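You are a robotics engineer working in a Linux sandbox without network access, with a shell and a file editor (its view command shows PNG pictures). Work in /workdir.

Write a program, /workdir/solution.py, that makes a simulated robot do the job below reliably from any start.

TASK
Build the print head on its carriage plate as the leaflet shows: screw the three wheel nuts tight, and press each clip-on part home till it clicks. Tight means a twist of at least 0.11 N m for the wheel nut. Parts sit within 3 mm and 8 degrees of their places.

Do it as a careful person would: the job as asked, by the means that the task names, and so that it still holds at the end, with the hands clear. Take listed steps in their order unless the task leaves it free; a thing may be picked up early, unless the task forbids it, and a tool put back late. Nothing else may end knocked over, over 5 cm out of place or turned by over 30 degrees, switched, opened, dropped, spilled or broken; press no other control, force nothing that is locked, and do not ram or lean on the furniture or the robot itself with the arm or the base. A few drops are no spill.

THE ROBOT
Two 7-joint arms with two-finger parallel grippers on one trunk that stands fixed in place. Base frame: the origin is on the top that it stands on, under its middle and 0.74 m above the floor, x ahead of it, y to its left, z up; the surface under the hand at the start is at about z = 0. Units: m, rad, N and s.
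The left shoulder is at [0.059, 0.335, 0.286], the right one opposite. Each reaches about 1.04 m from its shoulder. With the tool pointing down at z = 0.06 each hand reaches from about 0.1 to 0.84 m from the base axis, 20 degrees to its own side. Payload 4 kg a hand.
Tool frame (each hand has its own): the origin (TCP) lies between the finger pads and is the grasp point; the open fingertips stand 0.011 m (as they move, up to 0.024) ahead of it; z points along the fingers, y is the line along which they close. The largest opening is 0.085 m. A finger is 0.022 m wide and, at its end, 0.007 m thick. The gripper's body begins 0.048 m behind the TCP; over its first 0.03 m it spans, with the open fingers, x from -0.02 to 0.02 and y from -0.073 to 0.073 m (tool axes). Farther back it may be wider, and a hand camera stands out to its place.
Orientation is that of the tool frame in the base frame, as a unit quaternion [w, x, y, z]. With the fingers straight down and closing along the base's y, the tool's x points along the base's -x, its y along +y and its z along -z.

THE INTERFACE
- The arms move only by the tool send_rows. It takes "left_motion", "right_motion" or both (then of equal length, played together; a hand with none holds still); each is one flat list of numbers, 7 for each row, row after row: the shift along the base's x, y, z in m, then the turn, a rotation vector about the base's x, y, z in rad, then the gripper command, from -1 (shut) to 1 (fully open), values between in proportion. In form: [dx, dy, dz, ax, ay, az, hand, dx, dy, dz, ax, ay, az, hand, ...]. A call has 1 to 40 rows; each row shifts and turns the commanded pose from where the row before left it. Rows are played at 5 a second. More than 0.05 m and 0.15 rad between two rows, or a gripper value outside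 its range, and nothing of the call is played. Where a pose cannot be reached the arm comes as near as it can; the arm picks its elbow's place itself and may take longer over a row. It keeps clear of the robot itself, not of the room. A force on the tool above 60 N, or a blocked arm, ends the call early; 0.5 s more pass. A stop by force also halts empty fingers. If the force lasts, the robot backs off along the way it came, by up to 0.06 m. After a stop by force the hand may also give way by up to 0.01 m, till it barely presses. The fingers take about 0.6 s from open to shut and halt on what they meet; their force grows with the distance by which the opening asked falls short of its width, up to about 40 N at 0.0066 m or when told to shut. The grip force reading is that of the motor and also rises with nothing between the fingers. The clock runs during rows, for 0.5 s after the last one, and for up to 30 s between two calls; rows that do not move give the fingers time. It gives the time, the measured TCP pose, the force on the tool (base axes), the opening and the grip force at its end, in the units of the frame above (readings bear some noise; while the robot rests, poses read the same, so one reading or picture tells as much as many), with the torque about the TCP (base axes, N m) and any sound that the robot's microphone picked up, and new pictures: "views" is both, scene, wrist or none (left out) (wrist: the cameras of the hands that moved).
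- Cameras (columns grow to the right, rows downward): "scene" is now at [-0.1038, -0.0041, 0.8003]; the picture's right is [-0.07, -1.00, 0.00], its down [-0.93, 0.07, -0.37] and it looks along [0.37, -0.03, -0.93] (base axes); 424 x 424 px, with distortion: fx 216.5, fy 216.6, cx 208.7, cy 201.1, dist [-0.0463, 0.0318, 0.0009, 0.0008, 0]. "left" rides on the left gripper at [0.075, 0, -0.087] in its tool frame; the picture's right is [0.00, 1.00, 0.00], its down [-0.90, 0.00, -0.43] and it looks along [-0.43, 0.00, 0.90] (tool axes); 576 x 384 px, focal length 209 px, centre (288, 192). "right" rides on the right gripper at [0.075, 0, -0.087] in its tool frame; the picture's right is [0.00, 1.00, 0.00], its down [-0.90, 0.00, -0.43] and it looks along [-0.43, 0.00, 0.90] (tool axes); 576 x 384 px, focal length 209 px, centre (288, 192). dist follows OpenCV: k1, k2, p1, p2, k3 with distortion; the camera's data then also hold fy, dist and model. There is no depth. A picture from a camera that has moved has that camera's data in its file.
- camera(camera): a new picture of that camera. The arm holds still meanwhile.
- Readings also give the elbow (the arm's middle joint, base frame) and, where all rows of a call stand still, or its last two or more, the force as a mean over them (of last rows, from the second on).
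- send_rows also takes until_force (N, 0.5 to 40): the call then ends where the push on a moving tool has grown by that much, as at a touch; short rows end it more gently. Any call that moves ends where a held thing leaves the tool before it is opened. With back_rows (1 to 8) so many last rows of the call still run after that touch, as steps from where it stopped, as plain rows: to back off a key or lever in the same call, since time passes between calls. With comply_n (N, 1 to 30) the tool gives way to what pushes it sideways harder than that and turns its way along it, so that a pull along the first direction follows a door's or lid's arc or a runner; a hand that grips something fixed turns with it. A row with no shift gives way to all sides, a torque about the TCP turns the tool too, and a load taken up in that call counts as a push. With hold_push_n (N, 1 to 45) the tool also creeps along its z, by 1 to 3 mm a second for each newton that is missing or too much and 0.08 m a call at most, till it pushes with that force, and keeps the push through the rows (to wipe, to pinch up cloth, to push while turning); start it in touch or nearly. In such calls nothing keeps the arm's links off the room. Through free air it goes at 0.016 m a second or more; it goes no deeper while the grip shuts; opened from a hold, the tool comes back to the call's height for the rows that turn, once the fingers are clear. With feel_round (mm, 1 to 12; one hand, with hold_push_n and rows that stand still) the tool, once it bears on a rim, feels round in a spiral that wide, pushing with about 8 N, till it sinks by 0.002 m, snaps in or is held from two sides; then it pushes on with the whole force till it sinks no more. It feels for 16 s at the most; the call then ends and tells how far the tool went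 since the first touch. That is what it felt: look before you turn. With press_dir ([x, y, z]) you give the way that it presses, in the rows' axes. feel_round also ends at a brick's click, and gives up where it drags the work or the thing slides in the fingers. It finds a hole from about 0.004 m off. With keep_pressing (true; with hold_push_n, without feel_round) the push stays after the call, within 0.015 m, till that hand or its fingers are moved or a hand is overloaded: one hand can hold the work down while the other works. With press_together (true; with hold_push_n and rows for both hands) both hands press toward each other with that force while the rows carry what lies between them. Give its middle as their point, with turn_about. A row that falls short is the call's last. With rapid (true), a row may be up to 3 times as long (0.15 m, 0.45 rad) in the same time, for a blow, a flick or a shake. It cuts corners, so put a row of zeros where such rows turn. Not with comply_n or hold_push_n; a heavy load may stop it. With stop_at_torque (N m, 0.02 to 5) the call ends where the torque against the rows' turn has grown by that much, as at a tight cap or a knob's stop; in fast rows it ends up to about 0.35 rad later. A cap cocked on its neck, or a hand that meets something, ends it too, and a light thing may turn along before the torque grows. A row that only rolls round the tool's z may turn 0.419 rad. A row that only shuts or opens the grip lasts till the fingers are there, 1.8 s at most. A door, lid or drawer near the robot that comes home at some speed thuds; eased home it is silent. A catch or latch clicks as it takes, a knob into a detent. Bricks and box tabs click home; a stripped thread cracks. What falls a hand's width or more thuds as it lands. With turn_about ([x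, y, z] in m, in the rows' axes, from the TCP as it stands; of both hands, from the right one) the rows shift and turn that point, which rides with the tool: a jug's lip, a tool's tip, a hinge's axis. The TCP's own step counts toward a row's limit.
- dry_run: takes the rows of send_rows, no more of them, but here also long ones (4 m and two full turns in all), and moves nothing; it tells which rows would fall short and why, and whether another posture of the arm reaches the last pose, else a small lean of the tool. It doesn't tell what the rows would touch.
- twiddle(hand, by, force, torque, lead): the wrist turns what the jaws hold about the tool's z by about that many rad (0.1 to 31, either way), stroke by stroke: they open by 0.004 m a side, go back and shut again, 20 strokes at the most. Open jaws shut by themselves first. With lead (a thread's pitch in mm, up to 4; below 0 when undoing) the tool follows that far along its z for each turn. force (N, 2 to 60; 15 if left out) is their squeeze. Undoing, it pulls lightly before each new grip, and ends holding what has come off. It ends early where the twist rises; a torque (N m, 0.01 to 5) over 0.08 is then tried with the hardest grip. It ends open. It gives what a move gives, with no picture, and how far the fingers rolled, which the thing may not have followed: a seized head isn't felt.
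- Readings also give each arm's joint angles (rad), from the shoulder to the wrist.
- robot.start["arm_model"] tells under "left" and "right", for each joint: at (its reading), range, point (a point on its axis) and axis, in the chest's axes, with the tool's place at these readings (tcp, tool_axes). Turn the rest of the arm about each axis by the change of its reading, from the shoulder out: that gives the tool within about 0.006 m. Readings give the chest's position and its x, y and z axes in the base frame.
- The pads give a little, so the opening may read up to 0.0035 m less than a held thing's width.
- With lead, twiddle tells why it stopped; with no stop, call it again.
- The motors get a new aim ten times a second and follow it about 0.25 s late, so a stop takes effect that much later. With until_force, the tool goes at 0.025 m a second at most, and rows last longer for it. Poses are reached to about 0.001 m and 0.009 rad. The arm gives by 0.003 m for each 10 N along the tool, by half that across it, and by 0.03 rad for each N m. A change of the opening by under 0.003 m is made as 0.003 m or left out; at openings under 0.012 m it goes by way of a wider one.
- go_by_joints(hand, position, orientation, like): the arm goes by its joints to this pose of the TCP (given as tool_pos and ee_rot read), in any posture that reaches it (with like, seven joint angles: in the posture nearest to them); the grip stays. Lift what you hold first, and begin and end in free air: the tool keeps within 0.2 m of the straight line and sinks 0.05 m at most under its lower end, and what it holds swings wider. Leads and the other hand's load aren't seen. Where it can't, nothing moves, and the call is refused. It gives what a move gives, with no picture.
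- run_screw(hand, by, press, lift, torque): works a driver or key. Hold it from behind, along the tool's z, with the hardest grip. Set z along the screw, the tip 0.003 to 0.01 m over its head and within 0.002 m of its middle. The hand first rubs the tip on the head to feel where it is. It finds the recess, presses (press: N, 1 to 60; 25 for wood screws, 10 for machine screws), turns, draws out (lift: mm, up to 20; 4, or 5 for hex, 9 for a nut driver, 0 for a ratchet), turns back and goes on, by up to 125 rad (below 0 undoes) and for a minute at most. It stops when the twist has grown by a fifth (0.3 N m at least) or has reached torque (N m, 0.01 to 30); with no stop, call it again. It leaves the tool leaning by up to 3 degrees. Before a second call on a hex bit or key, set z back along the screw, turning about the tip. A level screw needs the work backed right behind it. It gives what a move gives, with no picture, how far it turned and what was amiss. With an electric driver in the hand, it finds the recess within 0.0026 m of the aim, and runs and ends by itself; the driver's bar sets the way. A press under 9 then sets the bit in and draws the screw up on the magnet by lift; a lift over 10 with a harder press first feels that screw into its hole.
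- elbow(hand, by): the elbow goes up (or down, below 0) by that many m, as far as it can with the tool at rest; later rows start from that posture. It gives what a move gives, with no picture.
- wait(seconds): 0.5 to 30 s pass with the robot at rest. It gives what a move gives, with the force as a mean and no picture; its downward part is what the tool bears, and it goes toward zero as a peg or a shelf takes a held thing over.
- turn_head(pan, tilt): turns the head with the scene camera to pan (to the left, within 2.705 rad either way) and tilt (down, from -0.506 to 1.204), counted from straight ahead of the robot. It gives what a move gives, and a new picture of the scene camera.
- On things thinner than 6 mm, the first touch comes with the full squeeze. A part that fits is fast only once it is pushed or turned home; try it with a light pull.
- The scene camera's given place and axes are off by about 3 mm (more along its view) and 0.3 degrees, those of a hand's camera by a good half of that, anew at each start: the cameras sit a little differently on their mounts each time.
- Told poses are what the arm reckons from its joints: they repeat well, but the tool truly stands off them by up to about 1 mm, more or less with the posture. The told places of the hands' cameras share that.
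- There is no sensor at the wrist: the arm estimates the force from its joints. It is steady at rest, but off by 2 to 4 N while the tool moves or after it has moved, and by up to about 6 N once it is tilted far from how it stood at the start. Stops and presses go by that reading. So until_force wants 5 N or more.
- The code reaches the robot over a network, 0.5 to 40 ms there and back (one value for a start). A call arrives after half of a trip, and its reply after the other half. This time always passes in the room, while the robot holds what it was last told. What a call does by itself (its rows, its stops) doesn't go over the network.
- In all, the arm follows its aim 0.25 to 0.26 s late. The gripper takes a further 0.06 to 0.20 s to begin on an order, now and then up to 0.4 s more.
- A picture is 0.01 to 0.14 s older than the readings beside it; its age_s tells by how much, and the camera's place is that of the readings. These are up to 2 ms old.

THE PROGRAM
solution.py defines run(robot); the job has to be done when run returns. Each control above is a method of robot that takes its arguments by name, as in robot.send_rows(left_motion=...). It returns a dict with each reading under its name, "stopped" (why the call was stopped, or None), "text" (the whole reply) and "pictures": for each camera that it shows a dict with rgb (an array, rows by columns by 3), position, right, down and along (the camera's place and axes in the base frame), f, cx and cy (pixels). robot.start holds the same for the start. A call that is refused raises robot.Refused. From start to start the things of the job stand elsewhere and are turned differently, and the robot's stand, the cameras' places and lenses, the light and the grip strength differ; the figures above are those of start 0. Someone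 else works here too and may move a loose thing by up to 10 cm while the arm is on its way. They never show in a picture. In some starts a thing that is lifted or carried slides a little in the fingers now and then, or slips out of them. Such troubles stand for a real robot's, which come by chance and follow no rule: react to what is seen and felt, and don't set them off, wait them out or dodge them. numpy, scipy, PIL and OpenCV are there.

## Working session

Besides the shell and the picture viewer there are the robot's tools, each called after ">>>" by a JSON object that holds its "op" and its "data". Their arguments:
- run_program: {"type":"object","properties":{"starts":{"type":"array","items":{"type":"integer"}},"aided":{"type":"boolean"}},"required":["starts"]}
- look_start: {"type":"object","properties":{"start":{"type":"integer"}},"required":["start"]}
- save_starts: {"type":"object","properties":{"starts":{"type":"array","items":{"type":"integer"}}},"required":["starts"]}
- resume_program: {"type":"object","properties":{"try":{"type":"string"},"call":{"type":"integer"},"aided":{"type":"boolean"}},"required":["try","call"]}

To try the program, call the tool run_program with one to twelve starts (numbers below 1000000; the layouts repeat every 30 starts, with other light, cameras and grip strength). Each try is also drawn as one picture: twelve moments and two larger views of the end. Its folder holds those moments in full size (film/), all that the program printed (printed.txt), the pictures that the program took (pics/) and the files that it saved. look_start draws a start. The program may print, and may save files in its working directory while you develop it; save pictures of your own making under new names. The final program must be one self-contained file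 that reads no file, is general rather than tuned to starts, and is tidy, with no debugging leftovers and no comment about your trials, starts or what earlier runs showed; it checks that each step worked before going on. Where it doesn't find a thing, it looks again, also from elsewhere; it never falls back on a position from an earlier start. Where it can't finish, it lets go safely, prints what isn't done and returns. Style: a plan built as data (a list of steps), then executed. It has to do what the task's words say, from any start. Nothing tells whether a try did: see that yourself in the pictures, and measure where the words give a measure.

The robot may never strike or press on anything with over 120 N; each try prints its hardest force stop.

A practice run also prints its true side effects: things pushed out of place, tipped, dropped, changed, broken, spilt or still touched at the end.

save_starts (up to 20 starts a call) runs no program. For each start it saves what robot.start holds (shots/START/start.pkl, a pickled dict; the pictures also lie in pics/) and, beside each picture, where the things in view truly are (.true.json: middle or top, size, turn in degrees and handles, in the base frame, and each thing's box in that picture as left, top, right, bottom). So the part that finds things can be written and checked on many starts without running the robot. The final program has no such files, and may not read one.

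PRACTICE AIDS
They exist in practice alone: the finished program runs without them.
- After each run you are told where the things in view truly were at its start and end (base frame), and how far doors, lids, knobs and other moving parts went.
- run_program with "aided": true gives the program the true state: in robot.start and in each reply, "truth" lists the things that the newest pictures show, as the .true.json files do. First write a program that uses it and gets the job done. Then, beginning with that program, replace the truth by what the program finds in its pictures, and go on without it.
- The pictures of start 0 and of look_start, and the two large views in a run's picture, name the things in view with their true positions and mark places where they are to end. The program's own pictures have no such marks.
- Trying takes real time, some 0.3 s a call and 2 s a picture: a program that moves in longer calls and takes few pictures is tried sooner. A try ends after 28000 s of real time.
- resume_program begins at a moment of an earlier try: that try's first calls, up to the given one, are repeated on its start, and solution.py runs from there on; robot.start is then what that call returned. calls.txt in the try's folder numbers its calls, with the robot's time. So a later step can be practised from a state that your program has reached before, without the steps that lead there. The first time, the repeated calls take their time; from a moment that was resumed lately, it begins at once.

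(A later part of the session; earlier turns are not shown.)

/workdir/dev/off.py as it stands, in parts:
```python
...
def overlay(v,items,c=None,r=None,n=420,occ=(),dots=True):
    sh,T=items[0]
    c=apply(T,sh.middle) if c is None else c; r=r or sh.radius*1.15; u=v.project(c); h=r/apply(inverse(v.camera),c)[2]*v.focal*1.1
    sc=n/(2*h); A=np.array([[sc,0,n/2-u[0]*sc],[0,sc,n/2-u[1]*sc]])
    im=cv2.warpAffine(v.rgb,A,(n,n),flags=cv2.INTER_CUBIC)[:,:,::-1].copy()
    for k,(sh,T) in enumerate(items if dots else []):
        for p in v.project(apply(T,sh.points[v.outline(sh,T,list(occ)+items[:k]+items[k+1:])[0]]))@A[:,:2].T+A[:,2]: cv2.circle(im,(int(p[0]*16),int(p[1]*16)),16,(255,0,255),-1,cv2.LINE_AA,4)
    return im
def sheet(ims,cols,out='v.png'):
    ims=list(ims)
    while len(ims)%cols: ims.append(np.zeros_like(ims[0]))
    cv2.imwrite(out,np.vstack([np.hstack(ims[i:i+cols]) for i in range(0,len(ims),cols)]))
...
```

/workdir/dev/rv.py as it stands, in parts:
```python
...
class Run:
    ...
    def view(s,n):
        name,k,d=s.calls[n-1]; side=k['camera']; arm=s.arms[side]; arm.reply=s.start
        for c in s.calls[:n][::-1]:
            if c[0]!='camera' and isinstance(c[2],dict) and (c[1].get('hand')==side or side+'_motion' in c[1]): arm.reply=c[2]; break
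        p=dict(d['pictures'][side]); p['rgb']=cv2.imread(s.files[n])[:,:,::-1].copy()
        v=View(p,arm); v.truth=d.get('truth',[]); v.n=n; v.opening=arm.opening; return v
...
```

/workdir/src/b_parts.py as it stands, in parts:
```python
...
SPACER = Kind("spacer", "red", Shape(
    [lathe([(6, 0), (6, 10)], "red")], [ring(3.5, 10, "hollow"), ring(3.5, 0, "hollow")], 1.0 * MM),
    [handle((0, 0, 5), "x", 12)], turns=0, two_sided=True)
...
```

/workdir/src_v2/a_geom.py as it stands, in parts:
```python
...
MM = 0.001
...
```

>>> {"op": "run_program", "data": {"starts": [10,14,23,27], "aided": true}}

```text
start 10: the program ran to its end; ended at 1444 s after 545 calls; force stops 0; side effects: none; picture: runs/014_start10/film.png
truly, at the start (base frame, m): wheel spacer middle [0.258, 0.235, 0.014], turned -90.0 degrees; carriage wheel middle [0.326, 0.243, 0.014], turned -52.0 degrees; carriage wheel middle [0.318, 0.29, 0.014], turned -90.0 degrees; wheel spacer middle [0.271, 0.449, 0.014], turned 85.0 degrees; carriage wheel middle [0.339, 0.363, 0.014], turned -81.0 degrees; hot end middle [0.134, -0.012, 0.011], turned -158.0 degrees; wheel nut middle [0.388, 0.351, 0.016], turned -56.0 degrees; wheel nut middle [0.447, 0.414, 0.016], turned -44.0 degrees; wheel nut middle [0.387, 0.28, 0.016], turned -49.0 degrees; hot end saddle middle [0.269, -0.03, 0.025], turned -90.0 degrees; hot end clamp middle [0.272, -0.214, 0.015], turned 39.0 degrees; fan shroud middle [0.398, -0.146, 0.028], turned -76.0 degrees; hot end fan middle [0.463, -0.123, 0.014], turned 81.0 degrees; fan guard middle [0.281, -0.091, 0.014], turned 157.0 degrees; bed probe middle [0.466, 0.34, 0.017], turned 8.0 degrees; part blower middle [0.416, -0.212, 0.016],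 turned 174.0 degrees
truly, at the end (base frame, m): carriage wheel middle [0.377, 0.07, 0.028], turned -154.0 degrees; wheel spacer middle [0.337, 0.105, 0.018], turned 167.0 degrees; carriage wheel middle [0.337, 0.105, 0.028], turned -112.0 degrees; wheel spacer middle [0.377, 0.07, 0.018], turned 12.0 degrees; wheel nut middle [0.377, 0.07, 0.041], turned -96.0 degrees; wheel nut middle [0.337, 0.105, 0.041], turned -63.0 degrees; hot end saddle middle [0.281, 0.105, 0.029], turned -90.0 degrees; fan shroud middle [0.276, 0.105, 0.032], turned -90.0 degrees; fan guard middle [0.276, 0.105, 0.056], turned -180.0 degrees; bed probe middle [0.27, 0.155, 0.021], turned -90.0 degrees; part blower middle [0.27, 0.059, 0.02], turned -90.0 degrees; belt grip middle [0.335, 0.049, 0.021], turned -90.0 degrees; belt grip middle [0.335, 0.161, 0.021], turned -90.0 degrees; yellow filament refill middle [0.653, -0.425, 0.075], turned -95.0 degrees; purple filament refill middle [0.653, -0.425, 0.025], turned -87.0 degrees; print head leaflet middle [0.617, 0.184, 0.133], turned -89.0 degrees
The print head is built.
sim 1444s real 2080s cpu 104s calls 545 ['the spacer is not between the fingers', 'the spacer is not where it was', 'the wheel has slipped out of the fingers', 'the fingers have not closed squarely on the probe', 'the probe has slipped out of the fingers']

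start 14: the program ran to its end; ended at 1304 s after 485 calls; force stops 0; side effects: none; picture: runs/014_start14/film.png
truly, at the start (base frame, m): wheel spacer middle [0.285, 0.157, 0.014], turned 80.0 degrees; carriage wheel middle [0.318, 0.085, 0.014], turned -90.0 degrees; carriage wheel middle [0.318, 0.14, 0.014], turned -90.0 degrees; carriage wheel middle [0.422, 0.267, 0.014], turned 18.0 degrees; hot end middle [0.238, -0.257, 0.02], turned -133.0 degrees; wheel nut middle [0.349, 0.29, 0.016], turned -115.0 degrees; wheel nut middle [0.367, 0.195, 0.016], turned 72.0 degrees; wheel nut middle [0.508, 0.208, 0.01], turned 102.0 degrees; hot end saddle middle [0.13, -0.162, 0.016], turned -37.0 degrees; hot end clamp middle [0.194, -0.322, 0.006], turned -107.0 degrees; fan shroud middle [0.384, -0.221, 0.028], turned -121.0 degrees; hot end fan middle [0.408, -0.377, 0.014], turned -38.0 degrees; fan guard middle [0.317, -0.293, 0.014], turned -30.0 degrees; bed probe middle [0.279, 0.201, 0.017], turned 179.0 degrees; part blower middle [0.311, -0.184, 0.016], turned -49.0 degrees; belt grip middle [0.448, -0.086, 0.017], turned 122.0 degrees
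truly, at the end (base frame, m): carriage wheel middle [0.375, -0.08, 0.028], turned -86.0 degrees; wheel spacer middle [0.335, -0.044, 0.018], turned -112.0 degrees; carriage wheel middle [0.335, -0.044, 0.028], turned -106.0 degrees; wheel spacer middle [0.375, -0.08, 0.018], turned 91.0 degrees; carriage wheel middle [0.375, -0.01, 0.028], turned -22.0 degrees; hot end middle [0.278, -0.044, 0.031], turned -90.0 degrees; wheel nut middle [0.376, -0.08, 0.041], turned 174.0 degrees; wheel nut middle [0.376, -0.01, 0.041], turned 55.0 degrees; wheel nut middle [0.336, -0.045, 0.041], turned 160.0 degrees; hot end saddle middle [0.28, -0.045, 0.029], turned -90.0 degrees; hot end clamp middle [0.301, -0.044, 0.046], turned -90.0 degrees; fan shroud middle [0.275, -0.044, 0.032], turned -90.0 degrees; hot end fan middle [0.275, -0.044, 0.052], turned 90.0 degrees; fan guard middle [0.275, -0.044, 0.056], turned 0.0 degrees; bed probe middle [0.269, 0.006, 0.021], turned -90.0 degrees; part blower middle [0.269, -0.09, 0.02], turned -90.0 degrees
The print head is built.
sim 1304s real 1957s cpu 44s calls 485 ['slid wheel', 'no mount wheel', 'the nut has slipped out of the fingers']

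start 23: the program ran to its end; ended at 506 s after 205 calls; force stops 0; side effects: none; picture: runs/014_start23/film.png
truly, at the start (base frame, m): wheel spacer middle [0.208, 0.235, 0.014], turned -90.0 degrees; carriage wheel middle [0.227, 0.301, 0.014], turned -136.0 degrees; carriage wheel middle [0.268, 0.29, 0.014], turned -90.0 degrees; wheel spacer middle [0.227, 0.367, 0.014], turned -10.0 degrees; carriage wheel middle [0.258, 0.429, 0.014], turned -145.0 degrees; hot end middle [0.216, -0.095, 0.02], turned -90.0 degrees; wheel nut middle [0.342, 0.441, 0.016], turned 38.0 degrees; wheel nut middle [0.308, 0.387, 0.016], turned -7.0 degrees; wheel nut middle [0.396, 0.335, 0.016], turned -123.0 degrees; hot end saddle middle [0.219, -0.03, 0.025], turned -90.0 degrees; hot end clamp middle [0.208, -0.165, 0.015], turned -80.0 degrees; fan shroud middle [0.314, -0.257, 0.023], turned 106.0 degrees; hot end fan middle [0.33, -0.197, 0.014], turned 159.0 degrees; fan guard middle [0.257, -0.162, 0.014], turned 8.0 degrees; bed probe middle [0.307, 0.222, 0.017], turned -19.0 degrees; part blower middle [0.403, -0.129, 0.016], turned 16.0 degrees
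truly, at the end (base frame, m): carriage wheel middle [0.227, 0.301, 0.014], turned -136.0 degrees; wheel spacer middle [0.144, 0.327, 0.005], turned 84.0 degrees; hot end middle [0.216, -0.095, 0.02], turned -90.0 degrees; hot end saddle middle [0.219, -0.03, 0.025], turned -90.0 degrees; hot end clamp middle [0.208, -0.165, 0.015], turned -80.0 degrees; fan shroud middle [0.314, -0.257, 0.023], turned 106.0 degrees; hot end fan middle [0.33, -0.197, 0.014], turned 159.0 degrees; fan guard middle [0.257, -0.162, 0.014], turned 8.0 degrees; bed probe middle [0.307, 0.222, 0.017], turned -19.0 degrees; part blower middle [0.403, -0.129, 0.016], turned 16.0 degrees; yellow filament refill middle [0.603, -0.425, 0.075], turned -95.0 degrees; purple filament refill middle [0.603, -0.425, 0.025], turned -87.0 degrees; spiral vase middle [0.633, 0.57, 0.035], turned 90.0 degrees; print head project board middle [0.298, 0.105, 0.017], turned -90.0 degrees; carriage plate middle [0.268, 0.105, 0.028], turned -90.0 degrees; print head leaflet middle [0.567, 0.073, 0.133], turned -88.0 degrees
Stopped: the spacer is not between the fingers.
Not done: lay the spacer, lay the wheel, lay the wheel, lay the wheel, screw the nut, screw the nut, screw the nut, clip the saddle, lay the hot end, clip the clamp, clip the shroud, clip the fan, clip the guard, clip the blower, clip the probe, clip the belt grip, clip the belt grip.
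sim 506s real 539s cpu 113s calls 205 ['the spacer is not between the fingers', 'the spacer is not between the fingers', 'the spacer is not between the fingers', 'the spacer is not between the fingers', 'the spacer is not between the fingers', 'the spacer is not between the fingers', 'the spacer is not between the fingers', 'the spacer is not between the fingers', 'the spacer is not between the fingers', 'the spacer is not between the fingers']

start 27: the program ran to its end; ended at 1395 s after 526 calls; force stops 0; side effects: none; picture: runs/014_start27/film.png
truly, at the start (base frame, m): wheel spacer middle [0.322, 0.149, 0.014], turned -54.0 degrees; wheel spacer middle [0.187, 0.274, 0.006], turned 91.0 degrees; carriage wheel middle [0.271, 0.255, 0.014], turned 59.0 degrees; wheel spacer middle [0.222, 0.305, 0.014], turned 86.0 degrees; carriage wheel middle [0.34, 0.363, 0.014], turned 121.0 degrees; hot end middle [0.257, -0.096, 0.02], turned -120.0 degrees; wheel nut middle [0.287, 0.401, 0.016], turned -56.0 degrees; wheel nut middle [0.399, 0.331, 0.016], turned 111.0 degrees; wheel nut middle [0.451, 0.332, 0.016], turned 114.0 degrees; hot end saddle middle [0.132, -0.08, 0.016], turned 146.0 degrees; hot end clamp middle [0.247, -0.255, 0.015], turned 34.0 degrees; fan shroud middle [0.348, -0.119, 0.028], turned -40.0 degrees; hot end fan middle [0.318, -0.184, 0.014], turned 86.0 degrees; fan guard middle [0.318, -0.249, 0.014], turned -136.0 degrees; bed probe middle [0.317, 0.305, 0.017], turned -53.0 degrees; part blower middle [0.397, -0.199, 0.016], turned -61.0 degrees
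truly, at the end (base frame, m): carriage wheel middle [0.337, 0.056, 0.028], turned -164.0 degrees; carriage wheel middle [0.377, 0.021, 0.028], turned 40.0 degrees; wheel spacer middle [0.377, 0.021, 0.018], turned 23.0 degrees; carriage wheel middle [0.377, 0.09, 0.028], turned 76.0 degrees; hot end middle [0.28, 0.056, 0.031], turned -92.0 degrees; wheel nut middle [0.337, 0.056, 0.041], turned -21.0 degrees; wheel nut middle [0.377, 0.091, 0.041], turned 68.0 degrees; wheel nut middle [0.377, 0.021, 0.041], turned 114.0 degrees; hot end saddle middle [0.281, 0.056, 0.029], turned -90.0 degrees; hot end clamp middle [0.302, 0.056, 0.046], turned 90.0 degrees; fan shroud middle [0.276, 0.056, 0.032], turned -90.0 degrees; hot end fan middle [0.276, 0.056, 0.052], turned 90.0 degrees; fan guard middle [0.276, 0.056, 0.056], turned -90.0 degrees; bed probe middle [0.27, 0.106, 0.021], turned -90.0 degrees; part blower middle [0.27, 0.01, 0.02], turned -91.0 degrees; yellow filament refill middle [0.653, -0.475, 0.075], turned -95.0 degrees
The print head is built.
sim 1395s real 2072s cpu 60s calls 526 ['feel', 'no mount hot end']
```

```bash
cd /workdir
cut -c1-200 runs/014_start23/log.txt | awk -F'[[ ]' '$2>=30' | head -90
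```

```text
[36 75s c22] board left [267.68 105.22  13.     0.03   0.06 -90.05] trim [-1.82 -1.23  1.08 -0.42  0.12 -0.09]
[36 75s c22] board right [268.15 104.91  13.    -0.02   0.08 -90.09] trim [-1.24  0.35  0.13 -0.2   0.01 -0.03]
[36 75s c22] found saddle [218.74 -29.72  24.52] up [-0. -0.  1.] score 0.62
[36 75s c22] found guard [ 256.76 -161.05   13.15] up [-0. -0.  1.] score 0.65
[36 75s c22] found probe [307.38 222.11  16.41] up [-0.  0.  1.] score 0.60
[36 75s c22] found nut [395.63 335.06  15.93] up [-0. -0.  1.] score 0.74
[36 75s c22] found nut [341.61 440.52  16.  ] up [ 0. -0.  1.] score 0.68
[36 75s c22] found nut [307.32 386.78  15.94] up [0. 0. 1.] score 0.66
[36 75s c22] found blower [ 402.54 -128.38   15.15] up [0. 0. 1.] score 0.63
[36 75s c22] found fan [ 329.11 -195.99   13.74] up [ 0. -0.  1.] score 0.70
[36 75s c22] found clamp [ 207.66 -164.16   14.57] up [-0.  0.  1.] score 0.70
[36 75s c22] found hot end [215.21 -94.3   19.96] up [-0.  0.  1.] score 0.55
[36 75s c22] found spacer [208.19 234.78  13.97] up [-0.  0.  1.] score 0.71
[36 75s c22] found spacer [226.57 366.65  13.95] up [-0.  0.  1.] score 0.58
[36 75s c22] found spacer [144.08 326.7    4.97] up [0. 0. 1.] score 0.39
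[36 75s c22] found wheel [227.62 300.06  13.93] up [-0.  0.  1.] score 0.66
[36 75s c22] found wheel [257.15 429.07  14.02] up [ 0. -0.  1.] score 0.58
[36 75s c22] found wheel [268.01 290.75  14.15] up [ 0. -0.  1.] score 0.48
[36 75s c22] found shroud [ 313.09 -256.99   22.96] up [ 0.32 -0.    0.95] score 0.35
[36 75s c22] found belt grip [376.48  27.33  16.4 ] up [ 0. -0.  1.] score 0.55
[36 75s c22] found belt grip [418.39 180.04  16.32] up [-0. -0.  1.] score 0.51
[36 75s c22] ===== 0 spacer
[39 105s c26] examined spacer [207.85 234.82  13.99] up [-0. -0.  1.] score 0.70 moved 0.3 | truth off [-0.15 -0.18 -0.01] yaw 0 tilt 0
[39 105s c26] take right direct cost 4.2 lean 0 slide -0.0 depth 3.0 w 12 open 24
[41 110s c26]   lower True [-0.55  0.07  0.07] turn [-0.15 -0.21 -0.14]
[42 110s c26]   take look 0.62 area 453
[44 111s c26]   hold [-0.08  0.52  0.  ] y 0.52 agree 0.43/77 like 0.48
[45 112s c26]   width 0.0118 joints [ 1.2   0.86 -0.23  1.25  0.2   1.06 -0.45]
[47 115s c26]   hold [ 0.12 -0.76  0.  ] y -0.24 agree 0.62/76 like 0.51
[47 115s c26]   seat [-0.41  0.53 -0.   -0.    0.   -0.07]
[49 120s c26]   touch rel [-0.23 -0.03 -0.58] F [-1.7 -1.   1.9] clicks 0 w 0.0118
[52 122s c26]   shows_on look 0.32 area 235
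[52 122s c26] ===== 1 spacer
[55 132s c30] examined spacer [226.41 366.88  14.  ] up [-0.  0.  1.] score 0.70 moved 0.3 | truth off [-0.59 -0.12 -0.  ] yaw 0 tilt 0
[55 132s c30] take left DETOUR up->[0. 0. 1.] cost 6.1 lean 15 slide 0.0 depth 1.8 w 12 open 24
[57 137s c30]   lower True [ 0.03 -0.27  0.56] turn [ 0.33 -0.08  0.05]
[58 137s c30]   take look 0.69 area 458
[60 139s c30]   width 0.0115 joints [ 0.08  0.32  0.35  2.42 -0.12  0.69  0.2 ]
[60 139s c30] set down
[62 145s c30]   lower True [ 0.45 -0.12  0.47] turn [ 0.12 -0.29 -0.01]
[64 148s c30]   at spacer [388.08 125.08  14.  ] up [0. 0. 1.] score 0.30
[66 152s c33] examined spacer [387.32 125.62  13.99] up [-0. -0.  1.] score 0.77 moved 0.9 | truth off [-0.68  0.62 -0.01] yaw 0 tilt 0
[66 152s c33] take left direct cost 0.3 lean 0 slide 0.0 depth 3.0 w 12 open 24
[68 157s c33]   lower True [ 0.28  0.38 -0.53] turn [-0.11  0.12  0.02]
[69 157s c33]   take look 0.73 area 465
[71 158s c33]   hold [ 0.26 -0.02  0.  ] y -0.02 agree 0.80/88 like 0.66
[72 159s c33]   width 0.0126 joints [ 0.72  0.48  0.23  2.02 -0.17  0.66 -0.38]
[74 161s c33]   hold [ 0.27 -0.57  0.  ] y -0.59 agree 0.70/92 like 0.51
[74 161s c33]   seat [-0.04  1.19 -0.   -0.   -0.   -0.05]
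[76 165s c33]   touch rel [0.11 0.07 0.05] F [ 1.1 -0.6  1.5] clicks 0 w 0.0126
[79 167s c33]   shows_on look 0.38 area 224
[79 167s c33] ===== 2 spacer
[81 172s c35] examined spacer [143.51 327.2    5.  ] up [-0.  0.  1.] score 0.50 moved 0.8 | truth off [-0.49  0.2  -0.  ] yaw 0 tilt 0
[81 172s c37] take left DETOUR up->[-0. -0.  1.] cost 9.1 lean 38 slide 7.5 depth 3.0 w 12 open 24
[83 179s c37]   lower True [ 0.06 -0.06  0.37] turn [ 0.25  0.06 -0.17]
[84 179s c37]   take look 0.01 area 246
[86 181s c37] !! the spacer is not between the fingers
[94 200s c40] looked around 4
[94 200s c41] examined spacer [143.3  327.31   4.98] up [-0. -0.  1.] score 0.63 moved 0.2 | truth off [-0.7   0.31 -0.02] yaw 0 tilt 0
[94 200s c43] take left DETOUR up->[ 0. -0.  1.] cost 12.6 lean 38 slide 7.5 depth 3.0 w 12 open 24
[96 213s c43]   lower True [-0.22 -0.87  0.49] turn [-0.29 -0.43  0.07]
[97 213s c44]   take look 0.00 area 245
[99 215s c44] !! the spacer is not between the fingers
[107 234s c47] looked around 4
[107 234s c48] examined spacer [143.25 327.34   5.  ] up [-0.  0.  1.] score 0.66 moved 0.1 | truth off [-0.75  0.34 -0.  ] yaw 0 tilt 0
[107 234s c52] take left DETOUR up->[-0. -0.  1.] cost 15.8 lean 38 slide 7.5 depth 3.0 w 12 open 24
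[109 249s c52]   lower True [-0.57 -0.72 -0.43] turn [-0.02  0.05 -0.11]
[110 249s c52]   take look 0.00 area 261
[112 251s c52] !! the spacer is not between the fingers
[120 272s c56] looked around 4
[120 272s c57] examined spacer [143.4  327.23   4.97] up [-0.  0.  1.] score 0.64 moved 0.2 | truth off [-0.6   0.23 -0.03] yaw 0 tilt 0
[120 272s c61] take left DETOUR up->[0. 0. 1.] cost 18.3 lean 38 slide 7.5 depth 3.0 w 12 open 24
[122 286s c61]   lower True [-0.33  1.69 -0.5 ] turn [ 0.07 -0.2  -0.02]
[123 286s c61]   take look 0.00 area 274
[125 288s c61] !! the spacer is not between the fingers
[133 306s c65] looked around 4
[133 306s c66] examined spacer [143.35 327.28   5.  ] up [-0.  0.  1.] score 0.66 moved 0.1 | truth off [-0.65  0.28  0.  ] yaw 0 tilt 0
[133 306s c70] take left DETOUR up->[-0. -0.  1.] cost 21.7 lean 38 slide 7.5 depth 3.0 w 12 open 24
[135 320s c70]   lower True [ 0.22  1.32 -0.53] turn [-0.2   0.05 -0.04]
[136 320s c70]   take look 0.00 area 232
[138 322s c70] !! the spacer is not between the fingers
[146 340s c74] looked around 4
[146 340s c74] examined spacer [143.35 327.2    5.  ] up [-0.  0.  1.] score 0.65 moved 0.1 | truth off [-0.65  0.2  -0.  ] yaw 0 tilt 0
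[146 340s c78] take left DETOUR up->[-0. -0.  1.] cost 24.9 lean 38 slide 7.5 depth 3.0 w 12 open 24
[148 355s c78]   lower True [0.03 0.73 0.67] turn [ 0.05 -0.2   0.15]
[149 355s c78]   take look 0.00 area 236
[151 357s c78] !! the spacer is not between the fingers
[159 376s c82] looked around 4
[159 376s c83] examined spacer [143.36 327.19   4.97] up [-0. -0.  1.] score 0.65 moved 0.0 | truth off [-0.64  0.19 -0.03] yaw 0 tilt 0
[159 376s c87] take left DETOUR up->[ 0. -0.  1.] cost 28.8 lean 38 slide 7.5 depth 3.0 w 12 open 24
```

```bash
cd /workdir; cut -c1-220 runs/014_start10/log.txt | grep -A22 "===== 6 nut"; cut -c1-200 runs/014_start10/log.txt | grep -B8 -A10 "!! the wheel has"; cut -c1-200 runs/014_start10/log.txt | sed -n '/===== 16/,/===== 17/p'
```

```text
[201 372s c47] ===== 6 nut
[203 374s c47] examined nut [386.56 279.3   15.99] up [-0. -0.  1.] score 0.75 moved 0.3 | truth off [-0.44 -0.7  -0.01] yaw 0 tilt 0
[203 374s c47] take left direct cost 0.2 lean 0 slide 0.0 depth 4.0 w 21 open 33
[205 380s c47]   lower True [-1.46  0.5  -0.78] turn [ 0.31  0.2  -0.25]
[206 380s c47]   take look 0.53 area 1052
[208 380s c47]   hold [-0.98 -0.    0.  ] y -0.0 agree 0.53/78 like 0.52
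[209 382s c47]   width 0.02 joints [ 0.55  0.41  0.51  2.19 -0.34  0.62 -0.28]
[211 384s c47]   hold [0.17 0.23 0.  ] y 0.23 agree 0.61/75 like 0.35
[211 384s c47]   seat [-0.07  0.68  0.   -0.   -0.    0.08]
[213 386s c47]   touch rel [ 0.38 -0.28  3.72] F [-0.6 -1.1  1.7] clicks 0 w 0.0196
[216 451s c48]    ~ twiddle fingers rolled: 16.93 | strokes: 6
[217 521s c48]    ~ twiddle fingers rolled: 15.708 | strokes: 6
[218 559s c48]    ~ twiddle fingers rolled: 4.957 | strokes: 4 | stopped: the twist at the wrist rose to the torque asked for
[219 570s c48]    ~ twiddle fingers rolled: 0.035 | strokes: 2 | stopped: the twist at the wrist rose to the torque asked for
[223 578s c48]   touch rel [ 0.68 -0.18  7.02] F [ 0.7 -1.1 -0.1] clicks 0 w 0.0068
[223 578s c48]   touch_top -1.07
[223 578s c48]   tightened True rel [ 0.68 -0.18  7.02] F [ 0.7 -1.1 -0.1] clicks 0 w 0.0068
[224 579s c48] ===== 7 nut
[226 581s c48] examined nut [387.51 350.29  15.99] up [-0.  0.  1.] score 0.76 moved 0.2 | truth off [-0.49 -0.71 -0.01] yaw 0 tilt 0
[226 581s c48] take left direct cost 0.2 lean 0 slide -0.0 depth 4.0 w 21 open 33
[228 585s c48]   lower True [-0.32  0.21 -0.78] turn [-0.11 -0.04  0.2 ]
[229 585s c48]   take look 0.52 area 1046
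[231 586s c48]   hold [-0.02  0.45  0.  ] y 0.45 agree 0.57/91 like 0.46
[163 325s c46]   lower True [-0.04  0.47  0.01] turn [ 0.11  0.01 -0.12]
[164 325s c46]   take look 0.47 area 1226
[166 326s c46]   hold [-0.03  0.09  0.01] y 0.09 agree 0.27/177 like 0.51
[167 328s c46]   width 0.0245 joints [ 0.66  0.33  0.43  2.34 -0.27  0.51 -0.21]
[168 329s c46]    ~ send_rows stopped in row 4 (left hand): the held thing left the tool; the commanded pose is now the measured one
[168 329s c46]   !travel off left [374.84  69.79  78.42] [-24.94  86.51  19.48] [ 1.08 -0.01 -2.79] [ 0.86  0.43  0.4   2.16 -0.26  0.61 -0.32]
[170 332s c46] look_for wheel
[171 332s c46]   now ['wheel [317.51 289.39  13.99] up [-0.  0.  1.] score 0.68', 'wheel [334.45 206.9   14.  ] up [-0.  0.  1.] score 0.73']
[171 332s c46] !! the wheel has slipped out of the fingers
[173 336s c47] examined wheel [334.47 206.67  13.99] up [ 0. -0.  1.] score 0.71 moved 0.2 | truth off [-0.53 -0.33 -0.01] yaw 0 tilt 0
[173 336s c47] take left direct cost 0.9 lean 0 slide 0.0 depth 3.0 w 24 open 36
[175 342s c47]   lower True [0.33 0.33 0.11] turn [ 0.32 -0.04 -0.15]
[176 342s c47]   take look 0.53 area 1201
[178 343s c47]   hold [-0.67  0.37  0.  ] y 0.37 agree 0.29/183 like 0.63
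[179 344s c47]   width 0.0245 joints [ 1.    0.41  0.76  2.29 -0.51  0.61 -1.15]
[181 348s c47]   hold [ 0.5  -0.61  0.  ] y -0.23 agree 0.29/177 like 0.60
[181 348s c47]   seat [-0.37  0.82 -0.   -0.    0.   -0.04]
[183 352s c47]   touch rel [ 0.61  0.54 -0.31] F [-0.1 -0.5  1.5] clicks 0 w 0.0245
[186 354s c47]   shows_on look 0.62 area 712
[434 1214s c54] ===== 16 probe
[443 1240s c59] looked around 4
[443 1240s c67] examined probe [465.69 339.21  16.42] up [0. 0. 1.] score 0.61 moved 0.3 | truth off [-0.31 -0.79 -0.58] yaw -0 tilt 0
[443 1240s c71] take left DETOUR up->[0. 0. 1.] cost 11.9 lean 0 slide 11.0 depth 2.0 w 10 open 22
[445 1258s c71]   lower True [-1.04 -0.22 -0.07] turn [-0.01  0.16 -0.04]
[446 1258s c71]   take look 0.55 area 1747
[449 1261s c71] !! the fingers have not closed squarely on the probe
[457 1281s c77] looked around 4
[457 1281s c81] examined probe [463.32 347.87  16.42] up [0. 0. 1.] score 0.44 moved 9.0 | truth off [-0.68 -1.13 -0.58] yaw 1 tilt 0
[457 1281s c89] take left DETOUR up->[-0. -0.  1.] cost 15.8 lean 15 slide -11.0 depth 2.0 w 10 open 22
[459 1299s c89]   lower True [-0.23 -0.52  0.67] turn [-0.19 -0.14  0.06]
[460 1299s c89]   take look 0.46 area 982
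[462 1301s c89]    ~ send_rows stopped in row 4 (left hand): the held thing left the tool; the commanded pose is now the measured one
[465 1304s c89] look_for probe
[466 1304s c89]   now ['probe [457.43 347.09  16.49] up [ 0. -0.  1.] score 0.59']
[466 1304s c89] !! the probe has slipped out of the fingers
[474 1324s c94] looked around 4
[474 1324s c97] examined probe [457.83 346.9   16.48] up [0. 0. 1.] score 0.58 moved 0.4 | truth off [-0.17 -1.1  -0.52] yaw 0 tilt 0
[474 1324s c101] take left DETOUR up->[0. 0. 1.] cost 12.0 lean -23 slide 7.5 depth 0.8 w 10 open 16
[477 1347s c101]   lower True [ 0.17 -0.54 -1.5 ] turn [0.01 0.26 0.08]
[478 1347s c101]   take look 0.56 area 1577
[480 1349s c101]   width 0.0095 joints [ 0.94  0.66  0.89  2.09 -0.19  0.56 -1.29]
[480 1349s c101] set down
[482 1355s c101]   lower True [ 0.17  0.26 -0.71] turn [ 0.21 -0.01 -0.14]
[484 1357s c101]   at probe [417.39 285.05  16.5 ] up [0. 0. 1.] score 0.30
[492 1373s c101] looked around 4
[492 1373s c104] examined probe [416.95 284.42  16.42] up [ 0. -0.  1.] score 0.67 moved 0.8 | truth off [-1.05 -0.58 -0.58] yaw 1 tilt 0
[492 1373s c104] take left direct cost 1.3 lean -0 slide -0.0 depth -1.0 w 14 open 26
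[494 1380s c104]   lower True [0.66 0.54 0.57] turn [-0.1 -0.1  0.1]
[495 1380s c104]   take look 0.60 area 1435
[497 1381s c104]   hold [-0.07  0.37  0.01] y 0.37 agree 0.57/164 like 0.54
[498 1382s c104]   width 0.014 joints [-0.18  0.47 -0.38  2.05  0.28  0.67  1.83]
[500 1385s c104]   hold [-0.23 -0.14  0.01] y 0.22 agree 0.55/162 like 0.57
[500 1385s c104]   seat [-0.86  0.74  0.    0.   -0.   -0.07]
[502 1387s c104]   touch rel [0.42 0.41 1.05] F [ 2.  -0.2  0.6] clicks 2 w 0.014
[504 1390s c104]   press 25 peak 26.8 rel [ 0.12  0.01 -0.45] F [0.5 1.1 3. ] clicks 3 w 0.014
[506 1392s c104] ===== 17 belt grip
```

```bash
cd /workdir; cat > dev/r1.py <<'EOF'
exec(open('/workdir/dev/rv.py').read())
# usage: r1.py RUN n:x,y,z,r ...
R=Run(sys.argv[1]); ims=[]
for a in sys.argv[2:]:
    if ':' not in a and '_' in a: R=Run(a); continue
    n,c=a.split(':'); c=np.array(c.split(','),float)*MM
    ims.append(overlay(R.view(int(n)),[(SPACER.shape,np.eye(4))],c=c[:3],r=c[3],n=400,dots=False))
sheet(ims,4)
EOF
export OPENBLAS_NUM_THREADS=1; python3 dev/r1.py 014_start23 81:144,327,5,40 84:144,327,5,40 97:144,327,5,40 110:144,327,5,40 014_start10 446:466,340,16,45 460:464,349,16,45 466:457,347,16,45 478:457,347,16,45; cut -c1-200 runs/014_start14/log.txt | grep -B9 -A8 '!! slid\|!! the nut has'; cut -c1-200 runs/014_start27/log.txt | sed -n '/===== 10/,/===== 11/p'
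```

```text
[125 211s c23]   shows_on look 0.58 area 714
[125 211s c23] ===== 5 wheel
[127 213s c24] examined wheel [318.56 139.87  13.98] up [0. 0. 1.] score 0.73 moved 0.3 | truth off [ 0.56 -0.13 -0.02] yaw 0 tilt 0
[127 213s c24] take left direct cost 0.5 lean -0 slide 0.0 depth 3.0 w 24 open 36
[129 218s c24]   lower True [-0.26 -0.07  0.71] turn [-0.01  0.11 -0.04]
[130 218s c24]   take look 0.48 area 1190
[132 219s c24]   hold [-0.06  0.65  0.01] y 0.66 agree 0.30/182 like 0.64
[133 220s c24]   width 0.0236 joints [ 0.7   0.38  0.09  2.21 -0.06  0.55 -0.83]
[135 222s c24]   hold [1.41 0.47 0.01] y 1.13 agree 0.23/179 like 0.45
[135 222s c24] !! slid wheel
[135 222s c24] !! no mount wheel
[135 222s c24] set down
[138 229s c24]   lower True [ 0.03 -0.04  2.53] turn [-0.11 -0.01  0.08]
[140 231s c24]   at wheel [378.38 114.73  14.  ] up [ 0. -0.  1.] score 0.30
[142 232s c24] examined wheel [377.74 114.91  13.98] up [-0.  0.  1.] score 0.69 moved 0.7 | truth off [ 0.74 -0.09 -0.02] yaw 0 tilt 0
[142 232s c24] take left direct cost 0.3 lean 0 slide -0.0 depth 3.0 w 24 open 36
[144 237s c24]   lower True [-0.24 -0.31  0.11] turn [ 0.23  0.02 -0.2 ]
[145 237s c24]   take look 0.39 area 1205
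--
[209 683s c32] take left DETOUR up->[-0.  1. -0.] cost 22.7 lean -8 slide -7.5 depth 2.8 w 21 open 33
[211 692s c32]   lower True [-0.16 -0.48  1.65] turn [-0.32  0.2   0.03]
[212 692s c32]   take look 0.48 area 892
[214 694s c32]   width 0.0192 joints [-0.27  0.85 -0.87  1.59  0.6   1.12  2.16]
[214 694s c32] set down
[216 698s c32]    ~ send_rows stopped in row 8 (left hand): the held thing left the tool; the commanded pose is now the measured one
[217 700s c32]   lower False [ 2.2  -0.08  2.39] turn [ 0.16 -0.08  0.17]
[220 705s c32] look_for nut
[221 705s c32]   now ['nut [403.88 193.05  15.98] up [ 0. -0.  1.] score 0.76']
[221 705s c32] !! the nut has slipped out of the fingers
[223 708s c32] examined nut [403.11 193.15  15.99] up [-0.  0.  1.] score 0.69 moved 0.8 | truth off [-0.89  0.15 -0.01] yaw 0 tilt 0
[223 708s c32] take left direct cost 0.7 lean -0 slide -0.0 depth 4.0 w 21 open 33
[225 714s c32]   lower True [-0.11 -0.35 -0.29] turn [-0.08 -0.14 -0.02]
[226 714s c32]   take look 0.45 area 1029
[228 715s c32]   hold [ 0.27 -0.26  0.  ] y -0.26 agree 0.57/75 like 0.39
[229 716s c32]   width 0.0204 joints [-0.18  0.59 -0.79  2.03  0.61  0.77  1.68]
[231 720s c32]   hold [-0.15  0.4   0.  ] y 0.14 agree 0.42/78 like 0.24
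[231 720s c32]   seat [ 0.29 -0.33 -0.01  0.    0.    0.19]
[293 1035s c44] ===== 10 hot end
[295 1038s c44] examined hot end [255.27 -95.18  20.04] up [ 0. -0.  1.] score 0.49 moved 0.7 | truth off [-1.73  0.82  0.04] yaw 0 tilt 0
[295 1038s c44] take right direct cost 0.9 lean -0 slide 0.0 depth 3.0 w 22 open 34
[297 1044s c44]   lower True [-0.52 -0.3  -0.16] turn [ 0.13  0.07 -0.08]
[298 1044s c44]   take look 0.51 area 2700
[300 1045s c44]   hold [-0.04  0.59  0.  ] y 0.59 agree 0.73/263 like 0.50
[301 1046s c44]   width 0.0219 joints [ 0.26  0.47 -0.79  2.23  0.56  0.65  1.16]
[303 1050s c45]   hold [-0.34 -0.15 -0.  ] y 0.44 agree 0.64/259 like 0.51
[303 1050s c45]   seat [ 0.62  0.13 -0.    0.   -0.    0.05]
[305 1052s c45]   touch rel [-0.11 -0.06 15.5 ] F [-2.1 -1.5  1. ] clicks 1 w 0.0219
[307 1054s c45]   press 12 peak 9.1 rel [-0.01 -0.06 15.5 ] F [-2.7 -1.6  1.2] clicks 1 w 0.0219
[308 1055s c45]   touch rel [-0.11 -0.06 15.4 ] F [ 0.  -1.6  2.3] clicks 1 w 0.0219
[309 1062s c45]    ~ send_rows the right tool went since the first touch: [-0.0022, -0.0021, -0.006] | stopped in row 16 (right hand): it sank and bears again, or is held from two sides; the commanded
[309 1062s c45] !! feel
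[309 1062s c45]   feel 10 rel [-2.21 -2.06  9.5 ] F [-1.3  0.7  0.9] clicks 1 w 0.0219
[310 1063s c45] !! no mount hot end
[310 1063s c45] set down
[313 1071s c45]   lower False [-0.28  0.16  4.38] turn [-0.26 -0.32  0.11]
[315 1073s c45]   at hot end [277.5  -84.55  20.06] up [-0.  0.  1.] score 0.30
[323 1088s c45] looked around 4
[323 1088s c52] examined hot end [278.24 -85.36  19.67] up [0.01 0.01 1.  ] score 0.47 moved 1.2 | truth off [-1.76  0.64 -0.33] yaw 0 tilt 0
[323 1088s c52] take right direct cost 0.7 lean -1 slide -0.0 depth 3.0 w 22 open 34
[325 1102s c53]   lower True [-0.2  -0.58  0.6 ] turn [-0.17 -0.1   0.14]
[326 1102s c53]   take look 0.49 area 2645
[328 1103s c53]   hold [ 0.72 -0.63 -0.  ] y -0.63 agree 0.69/231 like 0.51
[329 1104s c53]   width 0.0219 joints [ 0.89  0.38  0.05  2.17 -0.01  0.61 -1.  ]
[331 1106s c53]   hold [-0.26  0.1  -0.01] y -0.53 agree 0.73/231 like 0.53
[331 1106s c53]   seat [ 0.68 -0.68 -0.   -0.    0.   -0.02]
[333 1110s c53]   touch rel [-0.45  0.4  -0.36] F [-1.3 -0.3  1.6] clicks 1 w 0.0219
[336 1112s c53]   shows_on look 0.48 area 1629
[336 1112s c53] ===== 11 clamp
```

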